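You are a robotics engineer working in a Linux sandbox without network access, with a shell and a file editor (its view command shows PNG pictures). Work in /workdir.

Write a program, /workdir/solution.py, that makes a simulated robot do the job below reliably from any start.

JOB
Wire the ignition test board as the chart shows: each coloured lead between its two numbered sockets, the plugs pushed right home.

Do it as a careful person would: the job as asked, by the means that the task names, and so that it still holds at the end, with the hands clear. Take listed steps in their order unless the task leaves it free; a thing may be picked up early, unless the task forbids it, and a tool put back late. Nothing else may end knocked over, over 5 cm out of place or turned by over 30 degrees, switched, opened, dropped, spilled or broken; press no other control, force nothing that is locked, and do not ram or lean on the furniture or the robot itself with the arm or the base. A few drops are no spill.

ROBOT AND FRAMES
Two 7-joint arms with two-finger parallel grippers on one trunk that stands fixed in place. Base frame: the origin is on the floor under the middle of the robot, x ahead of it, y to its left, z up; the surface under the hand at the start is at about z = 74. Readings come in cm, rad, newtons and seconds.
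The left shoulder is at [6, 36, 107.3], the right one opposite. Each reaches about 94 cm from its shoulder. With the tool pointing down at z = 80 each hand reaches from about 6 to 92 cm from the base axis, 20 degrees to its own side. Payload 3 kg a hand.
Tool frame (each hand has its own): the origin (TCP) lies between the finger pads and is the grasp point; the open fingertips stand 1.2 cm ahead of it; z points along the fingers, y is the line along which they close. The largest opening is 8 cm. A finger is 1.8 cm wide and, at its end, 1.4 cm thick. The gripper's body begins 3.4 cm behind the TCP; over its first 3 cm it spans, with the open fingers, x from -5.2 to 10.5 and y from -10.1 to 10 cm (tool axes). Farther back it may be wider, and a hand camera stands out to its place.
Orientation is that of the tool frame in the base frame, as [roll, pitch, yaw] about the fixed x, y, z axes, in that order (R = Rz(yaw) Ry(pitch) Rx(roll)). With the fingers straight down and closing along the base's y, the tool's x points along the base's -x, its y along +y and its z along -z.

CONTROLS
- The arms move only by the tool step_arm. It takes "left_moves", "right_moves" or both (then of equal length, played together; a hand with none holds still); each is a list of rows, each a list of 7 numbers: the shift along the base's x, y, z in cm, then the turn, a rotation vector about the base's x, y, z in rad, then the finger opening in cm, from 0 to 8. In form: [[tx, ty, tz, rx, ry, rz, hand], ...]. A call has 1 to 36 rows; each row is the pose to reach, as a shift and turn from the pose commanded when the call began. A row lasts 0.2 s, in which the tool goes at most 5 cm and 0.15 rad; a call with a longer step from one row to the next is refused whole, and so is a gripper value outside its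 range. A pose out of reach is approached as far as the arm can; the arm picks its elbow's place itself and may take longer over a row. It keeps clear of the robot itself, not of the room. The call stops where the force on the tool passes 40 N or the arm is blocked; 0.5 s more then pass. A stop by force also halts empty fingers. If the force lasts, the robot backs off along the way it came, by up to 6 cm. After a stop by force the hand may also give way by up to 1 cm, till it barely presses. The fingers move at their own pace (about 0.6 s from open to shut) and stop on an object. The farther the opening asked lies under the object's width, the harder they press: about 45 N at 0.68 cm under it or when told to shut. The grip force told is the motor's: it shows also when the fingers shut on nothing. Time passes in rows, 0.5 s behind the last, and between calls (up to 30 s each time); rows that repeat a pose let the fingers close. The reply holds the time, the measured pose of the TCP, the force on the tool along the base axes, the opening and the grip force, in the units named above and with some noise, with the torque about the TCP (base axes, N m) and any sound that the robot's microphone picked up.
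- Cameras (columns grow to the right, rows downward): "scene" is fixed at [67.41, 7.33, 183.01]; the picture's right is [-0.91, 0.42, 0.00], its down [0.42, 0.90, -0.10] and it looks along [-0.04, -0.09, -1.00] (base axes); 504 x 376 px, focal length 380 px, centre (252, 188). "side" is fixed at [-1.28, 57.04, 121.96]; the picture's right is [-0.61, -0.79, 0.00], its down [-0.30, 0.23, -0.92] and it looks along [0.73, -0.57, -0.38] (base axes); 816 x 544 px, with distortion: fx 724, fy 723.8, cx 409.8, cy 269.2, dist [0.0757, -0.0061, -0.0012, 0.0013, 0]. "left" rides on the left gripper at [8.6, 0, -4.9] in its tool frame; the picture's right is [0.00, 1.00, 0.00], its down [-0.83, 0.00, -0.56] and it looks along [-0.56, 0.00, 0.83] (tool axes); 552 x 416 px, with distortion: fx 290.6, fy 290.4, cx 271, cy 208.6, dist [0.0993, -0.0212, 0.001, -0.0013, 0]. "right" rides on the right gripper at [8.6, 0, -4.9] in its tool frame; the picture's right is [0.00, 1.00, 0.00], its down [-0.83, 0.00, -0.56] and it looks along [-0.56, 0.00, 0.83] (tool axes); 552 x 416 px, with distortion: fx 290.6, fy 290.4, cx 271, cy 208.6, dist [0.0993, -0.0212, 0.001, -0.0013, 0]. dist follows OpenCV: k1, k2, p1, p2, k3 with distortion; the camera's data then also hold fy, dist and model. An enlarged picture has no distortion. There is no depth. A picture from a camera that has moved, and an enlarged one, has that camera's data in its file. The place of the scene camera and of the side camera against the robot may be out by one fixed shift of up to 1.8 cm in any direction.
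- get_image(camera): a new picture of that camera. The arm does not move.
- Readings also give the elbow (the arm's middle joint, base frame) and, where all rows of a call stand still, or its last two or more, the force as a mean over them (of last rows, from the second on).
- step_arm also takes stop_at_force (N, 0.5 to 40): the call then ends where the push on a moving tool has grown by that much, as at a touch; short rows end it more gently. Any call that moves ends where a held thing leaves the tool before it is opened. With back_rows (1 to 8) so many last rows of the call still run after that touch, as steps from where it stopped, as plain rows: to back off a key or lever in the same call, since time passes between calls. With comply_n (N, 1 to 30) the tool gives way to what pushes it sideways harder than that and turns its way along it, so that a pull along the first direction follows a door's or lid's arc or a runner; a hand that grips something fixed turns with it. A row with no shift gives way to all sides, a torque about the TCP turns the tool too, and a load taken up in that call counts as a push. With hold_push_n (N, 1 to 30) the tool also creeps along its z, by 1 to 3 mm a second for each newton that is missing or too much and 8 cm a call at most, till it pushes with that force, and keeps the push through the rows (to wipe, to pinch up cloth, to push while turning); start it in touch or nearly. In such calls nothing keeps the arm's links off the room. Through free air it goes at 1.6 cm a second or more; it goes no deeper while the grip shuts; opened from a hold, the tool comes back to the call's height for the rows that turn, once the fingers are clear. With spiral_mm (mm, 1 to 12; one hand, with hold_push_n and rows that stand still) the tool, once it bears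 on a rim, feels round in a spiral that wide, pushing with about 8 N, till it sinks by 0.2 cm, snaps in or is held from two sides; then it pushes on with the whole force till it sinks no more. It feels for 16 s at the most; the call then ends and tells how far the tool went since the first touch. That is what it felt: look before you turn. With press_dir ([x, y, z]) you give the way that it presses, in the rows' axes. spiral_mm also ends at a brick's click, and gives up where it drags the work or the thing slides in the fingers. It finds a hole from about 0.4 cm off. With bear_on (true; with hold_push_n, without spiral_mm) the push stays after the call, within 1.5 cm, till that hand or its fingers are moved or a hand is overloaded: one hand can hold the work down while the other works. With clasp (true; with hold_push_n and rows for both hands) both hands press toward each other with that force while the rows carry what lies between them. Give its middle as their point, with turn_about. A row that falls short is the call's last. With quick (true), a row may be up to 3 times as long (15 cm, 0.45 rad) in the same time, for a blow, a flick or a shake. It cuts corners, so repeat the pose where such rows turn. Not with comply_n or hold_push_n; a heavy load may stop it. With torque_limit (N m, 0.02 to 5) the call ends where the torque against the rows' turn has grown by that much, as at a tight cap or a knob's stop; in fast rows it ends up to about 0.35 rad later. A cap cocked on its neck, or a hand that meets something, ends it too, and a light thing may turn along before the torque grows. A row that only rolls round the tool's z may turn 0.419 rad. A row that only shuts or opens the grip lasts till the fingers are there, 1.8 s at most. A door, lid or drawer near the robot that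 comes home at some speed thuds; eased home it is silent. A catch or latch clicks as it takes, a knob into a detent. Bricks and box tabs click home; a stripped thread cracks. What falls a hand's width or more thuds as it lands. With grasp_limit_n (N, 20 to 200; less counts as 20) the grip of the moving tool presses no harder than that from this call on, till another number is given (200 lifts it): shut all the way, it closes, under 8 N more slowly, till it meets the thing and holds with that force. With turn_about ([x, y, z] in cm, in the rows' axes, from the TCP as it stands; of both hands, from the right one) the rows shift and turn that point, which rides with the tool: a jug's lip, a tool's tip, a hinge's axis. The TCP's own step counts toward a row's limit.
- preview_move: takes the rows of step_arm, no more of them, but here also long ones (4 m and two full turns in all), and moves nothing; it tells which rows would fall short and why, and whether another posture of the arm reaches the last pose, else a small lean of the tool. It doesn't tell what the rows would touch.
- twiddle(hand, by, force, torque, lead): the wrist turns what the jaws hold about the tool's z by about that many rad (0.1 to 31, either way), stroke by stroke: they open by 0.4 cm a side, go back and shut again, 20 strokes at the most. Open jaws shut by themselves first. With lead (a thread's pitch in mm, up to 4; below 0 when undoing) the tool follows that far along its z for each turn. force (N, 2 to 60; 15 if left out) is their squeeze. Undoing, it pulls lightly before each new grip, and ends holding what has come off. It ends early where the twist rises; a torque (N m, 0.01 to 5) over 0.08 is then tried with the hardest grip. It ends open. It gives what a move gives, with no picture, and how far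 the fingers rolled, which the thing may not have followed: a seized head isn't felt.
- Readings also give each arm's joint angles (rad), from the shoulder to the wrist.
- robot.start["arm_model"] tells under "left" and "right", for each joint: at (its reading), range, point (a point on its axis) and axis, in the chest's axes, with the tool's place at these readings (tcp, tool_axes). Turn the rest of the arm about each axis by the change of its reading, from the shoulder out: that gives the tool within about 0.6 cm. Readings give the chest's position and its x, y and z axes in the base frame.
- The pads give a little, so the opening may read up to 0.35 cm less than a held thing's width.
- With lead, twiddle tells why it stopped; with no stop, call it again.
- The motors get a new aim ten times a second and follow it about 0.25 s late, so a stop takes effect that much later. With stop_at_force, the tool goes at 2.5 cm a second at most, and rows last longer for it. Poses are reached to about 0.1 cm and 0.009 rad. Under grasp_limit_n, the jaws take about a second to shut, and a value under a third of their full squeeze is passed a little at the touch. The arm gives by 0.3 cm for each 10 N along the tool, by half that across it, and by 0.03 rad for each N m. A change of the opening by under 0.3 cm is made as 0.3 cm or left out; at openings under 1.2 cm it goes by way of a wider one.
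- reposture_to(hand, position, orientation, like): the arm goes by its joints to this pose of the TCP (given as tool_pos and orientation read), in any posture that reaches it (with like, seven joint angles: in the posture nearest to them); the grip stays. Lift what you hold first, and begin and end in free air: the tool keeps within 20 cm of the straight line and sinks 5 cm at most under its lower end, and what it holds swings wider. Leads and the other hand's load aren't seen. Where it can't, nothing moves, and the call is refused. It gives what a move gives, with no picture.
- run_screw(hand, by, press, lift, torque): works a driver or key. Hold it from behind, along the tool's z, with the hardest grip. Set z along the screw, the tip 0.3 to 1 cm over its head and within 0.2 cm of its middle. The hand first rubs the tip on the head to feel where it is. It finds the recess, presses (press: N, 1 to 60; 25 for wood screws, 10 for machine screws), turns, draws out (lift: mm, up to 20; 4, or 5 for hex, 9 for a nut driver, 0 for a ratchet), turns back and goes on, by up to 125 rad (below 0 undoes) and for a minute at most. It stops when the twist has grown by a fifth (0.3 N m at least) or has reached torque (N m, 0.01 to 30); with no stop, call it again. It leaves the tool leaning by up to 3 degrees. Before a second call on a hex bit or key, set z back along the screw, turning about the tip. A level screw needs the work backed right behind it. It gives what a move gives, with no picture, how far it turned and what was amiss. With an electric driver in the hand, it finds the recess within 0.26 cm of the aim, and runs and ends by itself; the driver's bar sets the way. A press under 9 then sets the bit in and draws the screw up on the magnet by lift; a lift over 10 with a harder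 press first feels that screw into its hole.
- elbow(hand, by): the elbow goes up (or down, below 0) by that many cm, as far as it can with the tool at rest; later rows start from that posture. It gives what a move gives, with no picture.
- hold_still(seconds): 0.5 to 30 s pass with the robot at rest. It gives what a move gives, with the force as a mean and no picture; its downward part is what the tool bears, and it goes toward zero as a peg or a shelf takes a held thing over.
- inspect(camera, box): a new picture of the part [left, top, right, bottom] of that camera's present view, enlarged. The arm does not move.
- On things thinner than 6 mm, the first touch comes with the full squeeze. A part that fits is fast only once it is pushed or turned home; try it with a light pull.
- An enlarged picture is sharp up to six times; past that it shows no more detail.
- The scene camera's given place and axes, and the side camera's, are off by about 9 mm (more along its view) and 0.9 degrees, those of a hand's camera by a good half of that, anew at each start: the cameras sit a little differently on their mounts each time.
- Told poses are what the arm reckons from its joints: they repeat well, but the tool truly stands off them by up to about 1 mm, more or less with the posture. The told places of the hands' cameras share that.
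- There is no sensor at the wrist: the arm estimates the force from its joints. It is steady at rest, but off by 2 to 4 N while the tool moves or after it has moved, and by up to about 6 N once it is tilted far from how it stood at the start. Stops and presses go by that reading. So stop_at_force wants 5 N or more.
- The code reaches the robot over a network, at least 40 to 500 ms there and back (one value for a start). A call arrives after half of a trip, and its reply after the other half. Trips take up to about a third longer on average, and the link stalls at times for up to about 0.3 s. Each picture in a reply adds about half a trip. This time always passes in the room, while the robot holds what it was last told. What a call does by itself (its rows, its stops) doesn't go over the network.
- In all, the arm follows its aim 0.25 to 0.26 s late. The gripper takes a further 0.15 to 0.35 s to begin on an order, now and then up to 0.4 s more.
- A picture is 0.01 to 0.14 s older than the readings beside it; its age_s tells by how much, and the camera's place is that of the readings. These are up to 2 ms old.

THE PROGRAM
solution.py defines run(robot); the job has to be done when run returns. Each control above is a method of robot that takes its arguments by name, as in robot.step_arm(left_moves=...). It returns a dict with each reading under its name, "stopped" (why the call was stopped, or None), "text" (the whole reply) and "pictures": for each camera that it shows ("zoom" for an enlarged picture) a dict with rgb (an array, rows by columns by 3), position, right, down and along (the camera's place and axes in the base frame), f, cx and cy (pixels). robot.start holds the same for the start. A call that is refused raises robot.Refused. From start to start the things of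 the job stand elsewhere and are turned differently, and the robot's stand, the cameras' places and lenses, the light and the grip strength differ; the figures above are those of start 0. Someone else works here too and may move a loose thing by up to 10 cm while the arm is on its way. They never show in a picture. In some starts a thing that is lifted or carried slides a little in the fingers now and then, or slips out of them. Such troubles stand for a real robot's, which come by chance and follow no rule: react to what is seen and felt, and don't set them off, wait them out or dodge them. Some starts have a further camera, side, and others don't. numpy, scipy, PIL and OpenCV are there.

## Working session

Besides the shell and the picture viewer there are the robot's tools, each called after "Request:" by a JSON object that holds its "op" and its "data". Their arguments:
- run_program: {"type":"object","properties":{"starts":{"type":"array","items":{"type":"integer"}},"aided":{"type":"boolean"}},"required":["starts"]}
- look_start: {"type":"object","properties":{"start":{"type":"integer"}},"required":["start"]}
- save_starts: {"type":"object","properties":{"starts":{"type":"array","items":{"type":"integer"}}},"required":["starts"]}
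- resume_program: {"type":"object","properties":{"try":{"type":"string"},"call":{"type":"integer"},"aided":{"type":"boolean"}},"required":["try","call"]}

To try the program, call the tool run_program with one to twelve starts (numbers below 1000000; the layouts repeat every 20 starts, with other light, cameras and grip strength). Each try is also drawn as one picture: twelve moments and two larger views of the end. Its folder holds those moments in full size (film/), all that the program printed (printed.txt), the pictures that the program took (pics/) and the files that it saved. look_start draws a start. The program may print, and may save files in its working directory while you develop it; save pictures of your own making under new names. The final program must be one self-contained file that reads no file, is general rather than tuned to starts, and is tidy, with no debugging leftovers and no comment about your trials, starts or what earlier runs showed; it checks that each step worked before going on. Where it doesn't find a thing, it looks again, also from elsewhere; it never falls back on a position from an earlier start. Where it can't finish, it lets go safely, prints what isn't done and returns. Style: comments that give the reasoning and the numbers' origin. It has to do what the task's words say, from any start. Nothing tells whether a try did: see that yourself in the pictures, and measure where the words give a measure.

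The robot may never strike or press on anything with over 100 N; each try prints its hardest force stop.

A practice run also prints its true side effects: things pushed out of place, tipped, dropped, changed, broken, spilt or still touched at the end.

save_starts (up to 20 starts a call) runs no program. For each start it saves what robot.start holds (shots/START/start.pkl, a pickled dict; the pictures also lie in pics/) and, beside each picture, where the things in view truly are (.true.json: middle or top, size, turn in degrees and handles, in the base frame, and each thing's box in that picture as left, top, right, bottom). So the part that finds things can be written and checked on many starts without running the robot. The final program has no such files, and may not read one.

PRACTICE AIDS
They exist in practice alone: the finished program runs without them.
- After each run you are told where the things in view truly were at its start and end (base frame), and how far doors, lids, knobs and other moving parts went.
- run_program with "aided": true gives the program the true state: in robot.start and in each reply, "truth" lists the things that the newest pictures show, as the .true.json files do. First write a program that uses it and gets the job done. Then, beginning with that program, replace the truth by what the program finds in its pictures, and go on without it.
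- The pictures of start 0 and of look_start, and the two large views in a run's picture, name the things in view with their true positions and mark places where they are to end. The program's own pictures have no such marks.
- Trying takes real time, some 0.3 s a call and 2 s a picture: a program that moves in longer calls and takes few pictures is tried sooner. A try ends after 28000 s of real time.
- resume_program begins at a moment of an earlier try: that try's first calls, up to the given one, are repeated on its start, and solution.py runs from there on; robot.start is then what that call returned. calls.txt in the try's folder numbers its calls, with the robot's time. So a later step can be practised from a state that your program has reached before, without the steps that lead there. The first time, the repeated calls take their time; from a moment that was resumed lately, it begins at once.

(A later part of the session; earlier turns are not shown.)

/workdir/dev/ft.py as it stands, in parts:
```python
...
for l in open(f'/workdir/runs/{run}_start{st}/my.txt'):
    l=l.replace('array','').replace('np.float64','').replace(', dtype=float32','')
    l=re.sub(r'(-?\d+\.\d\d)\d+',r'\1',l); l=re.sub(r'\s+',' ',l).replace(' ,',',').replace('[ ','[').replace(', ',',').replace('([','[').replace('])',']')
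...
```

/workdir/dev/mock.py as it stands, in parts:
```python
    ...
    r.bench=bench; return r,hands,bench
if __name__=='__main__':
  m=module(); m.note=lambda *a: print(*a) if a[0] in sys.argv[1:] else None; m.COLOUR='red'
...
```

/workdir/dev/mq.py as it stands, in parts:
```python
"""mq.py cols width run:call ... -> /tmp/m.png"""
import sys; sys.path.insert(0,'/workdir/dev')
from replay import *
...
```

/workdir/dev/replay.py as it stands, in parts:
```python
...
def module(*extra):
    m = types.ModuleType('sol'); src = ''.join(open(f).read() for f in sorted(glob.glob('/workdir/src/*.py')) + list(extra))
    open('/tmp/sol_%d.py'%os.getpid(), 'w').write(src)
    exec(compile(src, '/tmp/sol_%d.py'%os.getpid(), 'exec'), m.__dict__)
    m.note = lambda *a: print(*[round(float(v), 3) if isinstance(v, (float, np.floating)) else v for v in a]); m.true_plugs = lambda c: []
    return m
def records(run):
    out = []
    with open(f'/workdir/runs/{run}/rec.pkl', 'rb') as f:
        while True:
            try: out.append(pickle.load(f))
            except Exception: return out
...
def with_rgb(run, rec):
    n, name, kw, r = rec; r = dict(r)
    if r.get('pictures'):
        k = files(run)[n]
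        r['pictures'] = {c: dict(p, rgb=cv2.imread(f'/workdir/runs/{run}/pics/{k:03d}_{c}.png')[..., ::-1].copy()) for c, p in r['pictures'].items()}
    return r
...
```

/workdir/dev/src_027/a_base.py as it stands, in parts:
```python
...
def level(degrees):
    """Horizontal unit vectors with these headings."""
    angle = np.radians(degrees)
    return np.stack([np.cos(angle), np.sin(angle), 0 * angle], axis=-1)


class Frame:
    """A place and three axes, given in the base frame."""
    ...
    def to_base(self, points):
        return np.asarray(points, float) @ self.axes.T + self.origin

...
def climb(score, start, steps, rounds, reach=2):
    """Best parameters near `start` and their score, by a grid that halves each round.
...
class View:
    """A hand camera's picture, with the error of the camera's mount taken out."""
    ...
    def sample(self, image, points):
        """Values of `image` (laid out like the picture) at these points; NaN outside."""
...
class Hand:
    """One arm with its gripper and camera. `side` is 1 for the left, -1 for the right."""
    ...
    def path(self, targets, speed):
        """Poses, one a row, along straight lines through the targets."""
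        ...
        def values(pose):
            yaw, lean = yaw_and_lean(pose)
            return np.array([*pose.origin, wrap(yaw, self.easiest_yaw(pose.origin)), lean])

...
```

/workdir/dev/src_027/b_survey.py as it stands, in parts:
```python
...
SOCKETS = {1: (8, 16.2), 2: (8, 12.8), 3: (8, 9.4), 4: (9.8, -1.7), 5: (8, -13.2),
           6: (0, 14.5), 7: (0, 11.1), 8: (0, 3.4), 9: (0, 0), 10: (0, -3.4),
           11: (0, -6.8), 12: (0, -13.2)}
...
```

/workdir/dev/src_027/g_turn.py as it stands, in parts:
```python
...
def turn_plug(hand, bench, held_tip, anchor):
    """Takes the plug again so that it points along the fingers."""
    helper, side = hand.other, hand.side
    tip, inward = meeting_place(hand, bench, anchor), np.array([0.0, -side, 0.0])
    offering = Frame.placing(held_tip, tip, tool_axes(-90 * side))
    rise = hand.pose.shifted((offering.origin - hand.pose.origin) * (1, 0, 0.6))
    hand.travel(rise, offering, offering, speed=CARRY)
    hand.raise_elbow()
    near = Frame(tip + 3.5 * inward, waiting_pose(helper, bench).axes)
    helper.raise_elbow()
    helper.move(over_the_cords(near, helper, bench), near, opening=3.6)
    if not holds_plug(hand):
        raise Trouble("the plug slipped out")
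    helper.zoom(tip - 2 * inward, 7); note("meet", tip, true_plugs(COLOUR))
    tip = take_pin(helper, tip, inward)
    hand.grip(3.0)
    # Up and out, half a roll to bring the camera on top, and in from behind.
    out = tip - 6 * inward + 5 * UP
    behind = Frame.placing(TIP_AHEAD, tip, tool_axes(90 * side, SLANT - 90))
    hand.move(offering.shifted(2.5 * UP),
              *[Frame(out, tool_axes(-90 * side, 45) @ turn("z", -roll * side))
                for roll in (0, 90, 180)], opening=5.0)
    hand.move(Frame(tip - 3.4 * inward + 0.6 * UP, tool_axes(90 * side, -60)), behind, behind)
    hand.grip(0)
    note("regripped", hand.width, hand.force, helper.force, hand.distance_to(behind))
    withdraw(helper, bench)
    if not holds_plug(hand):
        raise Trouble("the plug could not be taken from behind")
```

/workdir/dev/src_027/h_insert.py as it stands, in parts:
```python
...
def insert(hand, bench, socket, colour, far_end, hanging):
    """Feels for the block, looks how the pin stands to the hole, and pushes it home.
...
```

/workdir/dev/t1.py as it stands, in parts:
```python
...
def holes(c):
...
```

View /tmp/m.png

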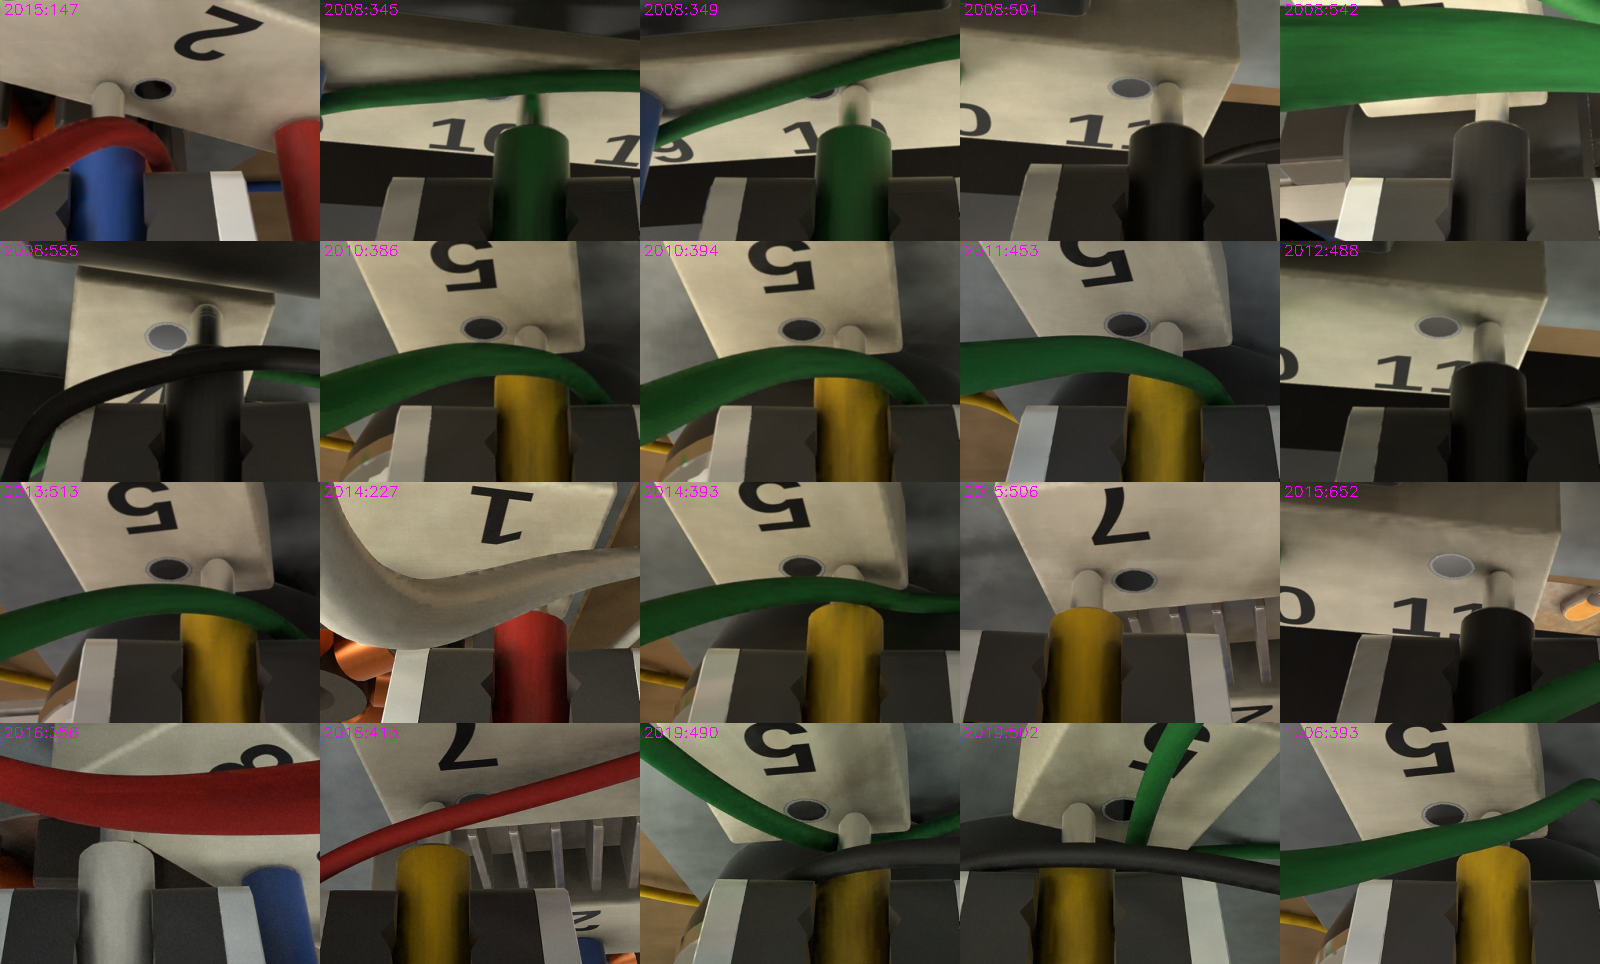

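```bash
cd /workdir && cat > dev/tips.py <<'E'
"""All touch-down close views of full runs, with their context."""
import sys,re,glob,os,pickle; sys.path.insert(0,'/workdir/dev')
from replay import *
def cases(runs=('016','020','024','027')):
    out=[]
    for d in sorted(sum([glob.glob(f'/workdir/runs/{r}_*') for r in runs],[])):
        run=os.path.basename(d); L=open(d+'/my.txt').read().replace('np.float64','').splitlines(); sock=None; k=0; col=None
        for i,l in enumerate(L):
            m=re.match(r'\[(\d+) \d+s\] (\w+) (.*)',l)
            if not m: continue
            if m[2]=='plugs': col=m[3].split()[0]
            if m[2]=='regripped': k=0
            if m[2]=='yaws': sock,lean=int(m[3].split()[0]),float(m[3].split()[1])
            if m[2]=='tip':
                v=[float(x) for x in re.findall(r'-?\d+\.?\d*(?:e-?\d+)?',m[3])]; none=m[3].startswith('None')
                seen=None if none else v[:3]; v=v if none else v[3:]
                nxt=[x for x in L[i+1:i+4] if '] push ' in x or '] yaws ' in x]
                ok=bool(nxt) and 'push True' in nxt[0]
                out.append(dict(run=run,n=int(m[1]),socket=sock,lean=lean,k=k,seen=seen,off=v[:3],dz=v[3],tilt=v[4],score=v[5],ok=ok,colour=col)); k+=1
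    return out
if __name__=='__main__':
    C=cases(); print(len(C))
    G=[c for c in C if c['k']==0 and c['seen'] is not None and c['score']>.55]
    a=np.array([(c['off'][0],c['off'][1],c['dz'],c['tilt'],c['score']) for c in G]); print(len(a),a.mean(0),a.std(0))
    p=np.polyfit(a[:,3],a[:,0],1); r=a[:,0]-np.polyval(p,a[:,3]); print(p,r.std(),np.percentile(r,[0,1,5,50,95,99,100]))
    print('tilt',np.percentile(a[:,3],[0,1,5,50,95,99,100]),'dz',np.percentile(a[:,2],[0,1,5,50,95,99,100]),'side',np.percentile(a[:,1],[0,1,5,50,95,99,100]))
    for c,x in zip(G,r):
        if abs(x)>.25 or abs(c['tilt'])>5: print(c['run'],c['n'],c['colour'],c['off'],c['tilt'],c['score'],c['ok'],round(x,2))
    S=np.array([c['seen'] for c in C if c['seen'] is not None]); print('seen',S.std(0),np.percentile(np.hypot(S[:,0],S[:,1]),[50,90,99,100]))
    P=[]
    for d in sorted(glob.glob('/workdir/runs/02[047]_*')):
        for l in open(d+'/my.txt'):
            m=re.match(r'\[(\d+) \d+s\] push (\w+) (\S+) \[.*?\] (\S+) (\S+)',l)
            if m and m[2]=='True': P.append((float(m[3]),float(m[4]),float(m[5])))
            if m and m[2]=='True' and (float(m[3])<.89 or float(m[4])<.85): print(d[-13:],l[:90].strip())
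    P=np.array(P); print(len(P),np.percentile(P,[1,5,50,95],axis=0))
E
python3 dev/tips.py
```

```text
536
366 [ 0.029  0.019 -0.111  0.664  0.616] [0.105 0.061 0.12  1.392 0.037]
[-0.016  0.039] 0.10288742502764311 [-0.334 -0.218 -0.162  0.001  0.175  0.246  0.308]
tilt [-2.875 -1.212 -0.75   0.375  2.438  5.263 16.875] dz [-0.499 -0.389 -0.312 -0.111  0.081  0.166  0.277] side [-0.135 -0.112 -0.076  0.018  0.116  0.138  0.206]
016_start1014 174 red [-0.237, -0.05, -0.277] 1.0 0.632 True -0.26
016_start1018 189 red [0.279, 0.042, -0.029] 1.0 0.619 True 0.26
020_start1017 317 green [-0.13, 0.046, 0.227] 6.0 0.578 False -0.07
020_start1028 78 blue [0.329, -0.026, 0.0] 0.375 0.687 True 0.3
020_start1038 154 white [-0.278, 0.116, 0.007] 7.125 0.552 False -0.2
024_start1003 193 red [-0.295, 0.087, -0.08] 4.75 0.609 False -0.26
024_start1006 518 black [0.36, 0.055, 0.054] -0.75 0.556 True 0.31
027_start2011 411 yellow [0.04, 0.014, 0.305] 16.875 0.598 False 0.27
027_start2013 288 white [-0.021, 0.116, 0.156] 5.75 0.658 False 0.03
027_start2019 74 blue [-0.359, 0.122, 0.019] 4.0 0.611 False -0.33
seen [0.079 0.067 0.   ] [0.083 0.161 0.267 0.49 ]
024_start1001 [502 1016s] push True 0.95 [-0.119 -0.005 -0.95 ] 0.785 0.624 [ 0.5  0.1 -0.8] 1.1 []
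024_start1002 [376 834s] push True 0.679 [-0.079  0.11  -0.68 ] 0.665 0.658 [-0.7  0.7 -1.4] 1.07 []
024_start1004 [470 929s] push True 0.96 [ 0.05   0.115 -0.96 ] 0.755 0.628 [ 0.   0.  -0.1] 1.07 []
024_start1011 [505 975s] push True 0.92 [-0.008 -0.001 -0.92 ] 0.845 0.636 [ 0.3 -2.  -0.7] 1.09 []
024_start1013 [441 951s] push True 0.94 [-0.021 -0.011 -0.94 ] 0.815 0.54 [ 0.4  1.1 -0.2] 1.1 []
024_start1059 [517 992s] push True 0.94 [-0.132 -0.001 -0.94 ] 0.62 0.632 [-0.7  1.2  1.8] 1.12 []
027_start2014 [237 468s] push True 0.91 [-0.055  0.035 -0.91 ] 0.845 0.486 [-2.   0.4  0.5] 1.1 []
027_start2016 [486 938s] push True 0.93 [-0.06  -0.007 -0.93 ] 0.395 0.615 [-0.7 -0.3  0.5] 1.08 []
027_start2019 [125 248s] push True 0.829 [-0.02   0.059 -0.83 ] 0.77 0.593 [ 1.7 -0.7  1. ] 1.12 []
027_start2019 [509 1047s] push True 0.992 [-0.171 -0.038 -1.03 ] 0.71 0.647 [ 0.5  1.8 -1. ] 1.12 []
287 [[0.897 0.704 0.503]
 [0.91  0.875 0.554]
 [0.949 0.935 0.621]
 [1.03  0.995 0.68 ]]
```

```bash
cd /workdir && cat > dev/tips2.py <<'E'
import sys; sys.path.insert(0,'/workdir/dev')
from tips import *
import multiprocessing as mp
m=module()
def load(c,cache={}):
    run=c['run']
    if run not in cache:
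        cache.clear(); cache[run]=records(run),pickle.load(open(f'/workdir/runs/{run}/cal.pkl','rb'))
    recs,(o,ax,err,cream,co,cax)=cache[run]
    n=c['n']; _,name,kw,r=recs[n]; r=with_rgb(run,recs[n]); h=kw['camera']
    last=next(x[3] for x in recs[n::-1] if 'left_tool_pos' in x[3])
    hand=m.Hand.__new__(m.Hand); hand.name=h; hand.reading=last; hand.mount_error=np.array(err[h]); hand.cream=cream[h]
    v=m.View(list(r['pictures'].values())[0],hand)
    hole=m.Frame(o,ax).to_base((*m.SOCKETS[c['socket']],0))
    return v,hand,hole
def rim(view,hole,R,gap):
    image=np.log(cv2.GaussianBlur(view.rgb,(0,0),1.5)+20); around=m.level(np.arange(0,360,12))
    def score(t):
        mid=hole+np.c_[t,0*t[:,0]][:,None]
        o,i=(view.sample(image,mid+r*around) for r in (R+gap,R-gap))
        step=np.maximum(np.nan_to_num(o-i).mean(axis=-1),0)
        return (step/(step+0.1)).mean(axis=1)
    b,v=m.climb(score,(0,0),(0.03,0.03),3,reach=14)
    return b,v
def work(c):
    v,hand,hole=load(c)
    return [np.r_[rim(v,hole,R,g)] for R,g in ((.33,.05),(.35,.05),(.37,.05),(.39,.05),(.35,.08))]
if __name__=='__main__':
    C=cases()
    with mp.Pool(6) as p: O=np.array(p.map(work,C,chunksize=16))
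    pickle.dump((C,O),open('/tmp/holes.pkl','wb'))
    S=np.array([c['seen'] is not None for c in C]); T=np.array([c['seen'][:2] for c in C if c['seen'] is not None])
    for k in range(O.shape[1]):
        d=np.linalg.norm(O[S,k,:2]-T,axis=1); print(k,'score',np.percentile(O[S,k,2],[0,1,5,50]),'diff',np.percentile(d,[50,90,99,100]),'unseen',np.percentile(O[~S,k,2],[10,25,50,75,90]))
E
nproc; time python3 dev/tips2.py
```

```text
2
0 score [0.518 0.661 0.832 0.888] diff [0.03  0.092 0.231 0.427] unseen [0.321 0.404 0.538 0.783 0.886]
1 score [0.49  0.589 0.809 0.872] diff [0.026 0.089 0.187 0.238] unseen [0.308 0.378 0.501 0.746 0.867]
2 score [0.454 0.535 0.748 0.827] diff [0.028 0.092 0.149 0.21 ] unseen [0.307 0.365 0.494 0.663 0.814]
3 score [0.427 0.471 0.667 0.744] diff [0.058 0.119 0.169 0.195] unseen [0.31  0.349 0.489 0.584 0.721]
4 score [0.537 0.71  0.849 0.902] diff [0.025 0.084 0.228 0.287] unseen [0.357 0.449 0.567 0.785 0.901]
real	0m52.002s
user	1m21.481s
sys	0m17.063s
```

```bash
cd /workdir && wc -l src/*.py && cat src/h_insert.py
```

```text
  468 src/a_base.py
  166 src/b_survey.py
   88 src/c_chart.py
   95 src/d_room.py
  158 src/e_find.py
  199 src/f_pick.py
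   97 src/g_turn.py
  324 src/h_insert.py
  177 src/i_main.py
 1772 total

# ---------------------------------------------------------------- plugging in

ASIDE = 0.8     # cm beside the hole where the pin first touches down


def standing_outline():
    """Points on the outline of a plug's front end, with the outward normal and a weight.

    A point is (along the axis from the tip, sideways, toward the camera) and a normal
    is (sideways, down the plug). The pin's flat end has a radius of 0.15 cm.
    """
    points = [((length, radius * np.sin(a), radius * np.cos(a)), (0.5 * np.sin(a), np.cos(a)), 1.2)
              for length, radius, count in ((0, 0.15, 7), (PIN_LENGTH, BODY_RADIUS - 0.03, 11))
              for a in np.radians(np.linspace(-65, 65, count))]
    for side in (-1, 1):
        points += [((0.055, side * 0.21, 0.05), (side, 1), 2)]
        points += [((t, side * PIN_RADIUS, 0), (side, 0), 1) for t in (0.25, 0.35, 0.45, 0.55)]
        points += [((t, side * BODY_RADIUS, 0), (side, 0), 1) for t in (1.15, 1.3, 1.45, 1.6)]
    places, normals, weights = (np.array(column, float) for column in zip(*points))
    return places, unit(normals), weights


class StandingPlug:
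    """Fits the outline of a held plug to the edges in a close picture of a socket block."""

    def __init__(self, view, near):
        self.view, self.near = view, near
        self.image = np.log(cv2.GaussianBlur(view.rgb, (0, 0), 1.5) + 20)
        self.toward = level(heading(view.camera.origin - near))
        self.sideways = np.cross(UP, self.toward)
        self.down = np.cross(self.sideways, unit(view.camera.origin - near))

    def score(self, tips, tilts, gap, body_only=False):
        """Edge strength along the outline, from 0 to 1; a tilt leans it from the camera."""
        places, normals, weights = standing_outline()
        weights = weights * (places[:, 0] >= PIN_LENGTH * body_only)
        cos, sin = (f(np.radians(tilts))[:, None] for f in (np.cos, np.sin))
        basis = np.stack([cos * UP - sin * self.toward, self.sideways + 0 * cos,
                          cos * self.toward + sin * UP], axis=1)
        points = tips[:, None] + places @ basis
        across = gap * normals @ np.array([self.sideways, self.down])
        outside, inside = (self.view.sample(self.image, points + k * across) for k in (1, -1))
        step = np.linalg.norm(np.nan_to_num(outside - inside), axis=-1)
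        return step / (step + 0.25) @ weights / weights.sum()

    def on_block(self):
        """Tip, tilt and score of a plug that stands on the block, where its height is known."""
        def tips(trials):
            return self.near + trials[..., :2] @ np.array([self.toward, self.sideways])

        def score(trials, gap):
            return self.score(tips(trials), trials[:, 2], gap) - 0.002 * abs(trials[:, 2])

        best, _ = climb(lambda trials: score(trials, 0.035), (0, 0, 0), (0.09, 0.03, 2.5), 1, 14)
        best, value = climb(lambda trials: score(trials, 0.02), best, (0.04, 0.015, 1.5), 3)
        return tips(best), best[2], value

    def depth_in_hole(self):
        """How deep the pin is in the hole at `near`, from where the body's rim is seen."""
        def score(trials):
            return self.score(self.near + trials @ np.array([-UP, self.sideways]),
                              np.zeros(len(trials)), 0.025, body_only=True)

        best, value = climb(score, (0.5, 0), (0.03, 0.006), 2, reach=21)
        return best[0], value


def way_off(hand, pose):
    """Poses that take the open fingers off a seated plug.

    Its cord bends away from the camera and may lie over a pad, where a straight lift
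    would hook it. So the fingers back out toward the camera's side.
    """
    back = -level(yaw_and_lean(pose)[0])
    return [hand.eased(pose.shifted(out * back + up * UP))
            for out, up in ((1.3, 0.8), (2.6, 2.5), (3.2, 12))]


def stances(hand, bench, socket, lean, tip, far_end):
    """The poses from which the hand can fill a socket and see its hole, the best first.

    In each, the pin stands on the block beside the hole, clear of the printed number.
    """
    hole, options = bench.hole(socket), []
    for yaw in range(-180, 180, 10):
        axes = tool_axes(yaw, lean)
        home = Frame.placing(tip, hole - PIN_LENGTH * UP, axes)
        if hand.wrist_turn(home) > 128:     # the lean takes up the rest of its range
            continue
        way = way_off(hand, home)
        room_home = bench.clearance([home, *way], 1.9)
        # The cord leaves on the side away from the camera. Outward keeps it off the other
        # sockets, and more than a quarter turn to its far end winds it round a finger.
        cost = (abs(wrap(yaw - 35 * hand.side)) / 90
                + max(0, abs(wrap(yaw - heading(far_end - hole))) - 80) / 60
                + 2 * max(0, hand.cramp(home) - 0.5) + 2 * max(map(hand.cramp, way)))
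        # Beyond the hole is second best, as the pin then stands close to it in the picture.
        for aside, worse in ((axes[:, 1], 0), (-axes[:, 1], 0), (level(yaw), 1.5)):
            onto_number = max(0, -aside @ bench.board.axes[:, 0])
            if onto_number < 0.4 and room_home > 0.15:
                beside = Frame.placing(tip, hole + ASIDE * aside, axes)
                sight = np.linspace(hole, beside.to_base(CAMERA), 20)[3:]
                room = min(room_home, bench.clearance([beside], 1.2), bench.distance(sight).min())
                if room > 0.15:
                    options.append((cost + worse - min(room, 0.9) + 0.3 * onto_number, yaw, beside))
    options.sort(key=lambda option: option[0])
    note("yaws", socket, lean, [(float(round(c, 2)), y) for c, y, _ in options[:4]], len(options))
    if not options:
        raise Trouble(f"there is no room at socket {socket} with the plug held like this")
    return [(yaw, beside) for _, yaw, beside in options]


def close_view(hand, hole):
    return hand.zoom(hole + 0.7 * UP, 4.0)


def body_colour(view, tip):
    """The colour of the plug in the fingers, from the side that faces the camera."""
    toward = level(heading(view.camera.origin - tip))
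    patch = tip + 0.5 * toward + grid(np.linspace(-0.3, 0.3, 7), np.linspace(1.2, 2.0, 7)) @ np.array(
        [np.cross(UP, toward), UP, UP])
    hues, light = hue_maps(np.nanmedian(view.sample(view.rgb, patch), axis=(0, 1)) / view.hand.cream)
    note("body", {k: round(float(v), 2) for k, v in hues.items() if v > 0}, light)
    best = max(HUES, key=hues.get)
    return best if hues[best] > 0.5 else "white" if light > -1.4 else "black"


def push_home(hand, hole, mouth):
    """Pushes the pin in from the pose that has it in the hole's mouth; True if it is home."""
    tip, (yaw, lean) = mouth.to_local(hole), yaw_and_lean(mouth)
    rocks = [7, -7] if lean <= SLANT + 1 else [-7, 7]
    axes, regripped, snapped = mouth.axes, False, False
    while True:
        # A plug snaps in at under 21 N.
        hand.feel(Frame(hand.pose.origin - 2.5 * UP, axes), force=33 if regripped else 25, step=0.25)
        snapped, travel = snapped or hand.heard("snap"), (hole - hand.pose.to_base(tip))[2]
        depth, score = StandingPlug(close_view(hand, hole), hole).depth_in_hole()
        note("push", snapped, travel, hand.pose.origin - mouth.origin, depth, score, hand.force, hand.width, true_plugs(COLOUR))
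        if travel > 0.75 and (snapped or depth > PIN_LENGTH - 0.08 and score > 0.5):
            return True
        if min(travel, depth) > 0.65 and not regripped:     # deep enough to stand by itself
            # It is askew or has slid in the fingers; a new grip cures both.
            hand.grip(1.7)
            again = Frame.placing(TIP_AHEAD, hole - depth * UP, axes)
            again.origin[:2] = hand.pose.origin[:2]
            hand.move(again, again)
            hand.grip(0)
            tip, regripped = again.to_local(hole - depth * UP), True
        elif travel > 0.3 and rocks:    # a pin that is 5 degrees askew jams half way
            axes = tool_axes(yaw, lean + rocks.pop(0))
            hand.feel(Frame.placing(hand.pose.to_local(hole), hole, axes), force=20)
            snapped |= hand.heard("snap")
        else:
            return False


def leave_plug(hand):
    """Lets go of a seated plug; False if something tugged at the fingers on the way out."""
    hand.grip(1.9)
    *low, top = way_off(hand, hand.pose)
    caught = hand.feel(*low, force=8)   # a plug takes 8 N or more to pull out
    for opening in (3.0, 4.5):
        if not hand.feel(top, force=6):
            break
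        caught = True
        if hand.pose.origin[2] > low[-1].origin[2] - 0.5:   # over the neighbours by now
            hand.grip(opening)
    hand.move(top, top.shifted(4 * UP), speed=1.5)
    if caught: note("CAUGHT", top.origin)
    return not caught


def take_seated(hand, pose):
    """Shuts the fingers on a seated plug, coming in the way they leave; True if they have it."""
    *low, top = way_off(hand, pose)
    hand.travel(top.shifted(5 * UP), top, opening=2.0)
    if not hand.feel(*low[::-1], pose, force=12):
        hand.grip(0)
    note("retaken", hand.width, hand.pose.origin - pose.origin, hand.force)
    return holds_plug(hand)


def leave_home(hand):
    """Lets go of a seated plug, and pushes it again if a tug may have lifted it."""
    home = hand.pose
    if not leave_plug(hand) and not hand.heard_pop:
        if take_seated(hand, home):
            hand.feel(home.shifted(-2 * UP), force=25, step=0.25)
        leave_plug(hand)


def touch_down(hand, beside, way):
    """Goes that way with the plug, and on till its pin stands on the block."""
    hand.travel(*way, beside.shifted(1.2 * UP), beside.shifted(1.2 * UP), speed=CARRY)
    if not holds_plug(hand):
        raise Trouble("the plug slipped out")
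    if not hand.feel(beside.shifted(-1.2 * UP), force=6, step=0.2):
        raise Trouble("the pin did not meet the block")


def find_hole(hand, hole, aim, search):
    """Pushes at the pose `aim`, and with `search` round it too; True once the plug is home."""
    # A hole takes a pin that is 0.2 cm off. Unseen, a pin is up to 0.35 cm off lengthwise
    # of the pads and half that across.
    offsets = [(0, 0), (0.3, 0), (-0.3, 0), (0, 0.25), (0, -0.25)][:5 if search else 1]
    for offset in offsets:
        mouth = aim.shifted(turn("z", yaw_and_lean(aim)[0]) @ (*offset, 0))
        hand.move(mouth.shifted(0.4 * UP), mouth.shifted(0.4 * UP))
        hand.settle(mouth.shifted(0.4 * UP))
        if push_home(hand, hole, mouth):
            return True
        hand.move(mouth.shifted(0.6 * UP), speed=0.5)
    return False


def insert(hand, bench, socket, colour, far_end, hanging):
    """Feels for the block, looks how the pin stands to the hole, and pushes it home.

    `far_end` is where the lead's other plug is, or where it is to land if it is `hanging`.
    """
    hole, lean, tip = bench.hole(socket), SLANT, TIP_AHEAD
    failed, wrong_colour = [], 0    # the headings from which it did not work
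    for attempt in range(6):
        yaw, beside = min(stances(hand, bench, socket, lean, tip, far_end),
                          key=lambda stance: sum(abs(stance[0] - other) < 25 for other in failed))
        way = [hand.eased(beside.shifted(height * UP)) for height in (13, 6)]
        if attempt == 0 and hanging:
            land_far_end(hand, bench, far_end, way.pop(0))
        elif attempt == 0:
            way.insert(0, hand.upright((hand.pose.origin + way[0].origin) / 2))
        elif hand.distance_to(beside) > 3:
            way = [hand.eased(hand.pose.shifted(height * UP)) for height in (5, 12)] + way
        else:
            way = []
        try:
            touch_down(hand, beside, way)
        except OutOfReach:
            note("REACH", yaw)
            failed.append(yaw)
            continue
        touching, view = hand.pose, close_view(hand, hole)
        expected = touching.to_base(tip)
        near = np.array([*expected[:2], hole[2]])
        place, tilt, score = StandingPlug(view, near).on_block()
        seen = hole_middle(view, hole, 0.5)
        note("tip", None if seen is None else seen - hole, (place - expected) @ turn("z", yaw), expected[2] - hole[2], tilt, score, hand.width, true_plugs(COLOUR))
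        hand.move(touching.shifted(0.45 * UP))
        # A good fit scores over 0.55. A touch far too high is on a cord or another plug.
        hidden, by_feel = score < 0.48, len(failed) >= 2
        if expected[2] - hole[2] > 0.9 or (hidden or seen is None) and not by_feel:
            failed.append(yaw)
            continue
        if hidden:
            place = near
        elif body_colour(view, place) != colour:
            wrong_colour += 1   # once, it may be another cord that crosses in front
            if wrong_colour > 1:
                raise Trouble(f"the plug in the hand is not {colour}")
            failed.append(yaw)
            continue
        elif abs(tilt) > 3:     # more would jam the pin half way
            tip, lean = touching.to_local(place), lean + tilt
            if not -15 < lean < 25:
                raise Trouble("the plug has turned too far in the fingers")
            continue
        seen = hole if hidden or seen is None else seen
        if find_hole(hand, seen, Frame(touching.origin + seen - place, beside.axes), by_feel):
            bench.seated[socket] = Seat(hand, colour, seen)
            leave_home(hand)
            return
        failed.append(yaw)
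    raise Trouble(f"the pin did not go into socket {socket}")


def unplug(hand, bench, socket, landing, attempt):
    """Draws a seated plug out and lifts its lead till that hangs free."""
    seat = bench.seated.pop(socket)
    try:
        options = stances(hand, bench, socket, SLANT, TIP_AHEAD, landing)
    finally:
        bench.seated[socket] = seat
    _, beside = options[3 * attempt % len(options)]     # a cord may bar one way in
    pose = Frame.placing(TIP_AHEAD, seat.hole - PIN_LENGTH * UP, beside.axes)
    if take_seated(hand, pose) and not hand.feel(pose.shifted(2 * UP), force=28, step=0.25):
        del bench.seated[socket]
        hand.heard_pop = False
        hand.move(*[hand.eased(pose.shifted(height * UP)) for height in (6, HANGING - 2)], speed=2.0)
        return
    hand.heard_pop = True   # it may have been out already, so the sockets want a look
    if holds_plug(hand):
        hand.feel(pose.shifted(-2 * UP), force=25, step=0.25)
    leave_plug(hand)
    raise Trouble(f"the plug in socket {socket} could not be drawn out")


def check_sockets(hands, bench):
    """Looks at the board from above, and forgets the plugs that are no longer in."""
    views = []
    for hand in hands:
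        for x, y in ((7, 32), (9, 14), (7, 5)):
            pose = Frame(bench.beside(hand.side, x, y, 25), tool_axes(-90 * hand.side, -20))
            hand.travel(pose, pose)
            if y > 20:
                hand.grip(8)    # anything caught in the fingers falls on bare wood
            else:
                views.append(hand.zoom(bench.beside(hand.side, 4, y - 3, SOCKET_HEIGHT), 26))
        hand.travel(hand.home())
        hand.heard_pop = False
    for socket, seat in list(bench.seated.items()):
        hole, hue_seen, hole_seen = bench.hole(socket), [], False
        for view in views:
            body = view.sample(view.rgb, np.linspace(hole + 0.5 * UP, hole + 2.3 * UP, 7))
            if seat.colour in HUES and np.isfinite(body).all():
                hue_seen.append(hue_maps(body / view.hand.cream)[0][seat.colour].mean() > 0.3)
            middle = hole_middle(view, hole, 0.4)
            # A shaded plug can pass for a hole, but the ring round it is under half as bright
            # as the blocks, and that of a hole over two thirds.
            hole_seen |= middle is not None and view.sample(
                view.rgb, middle + 0.6 * AROUND).mean(axis=1).min() > 0.6 * view.hand.cream.mean()
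        if hole_seen or hue_seen and not any(hue_seen):
            print(f"The {seat.colour} plug has come out of socket {socket}.")
            del bench.seated[socket]
    note("checked", sorted(bench.seated))
```

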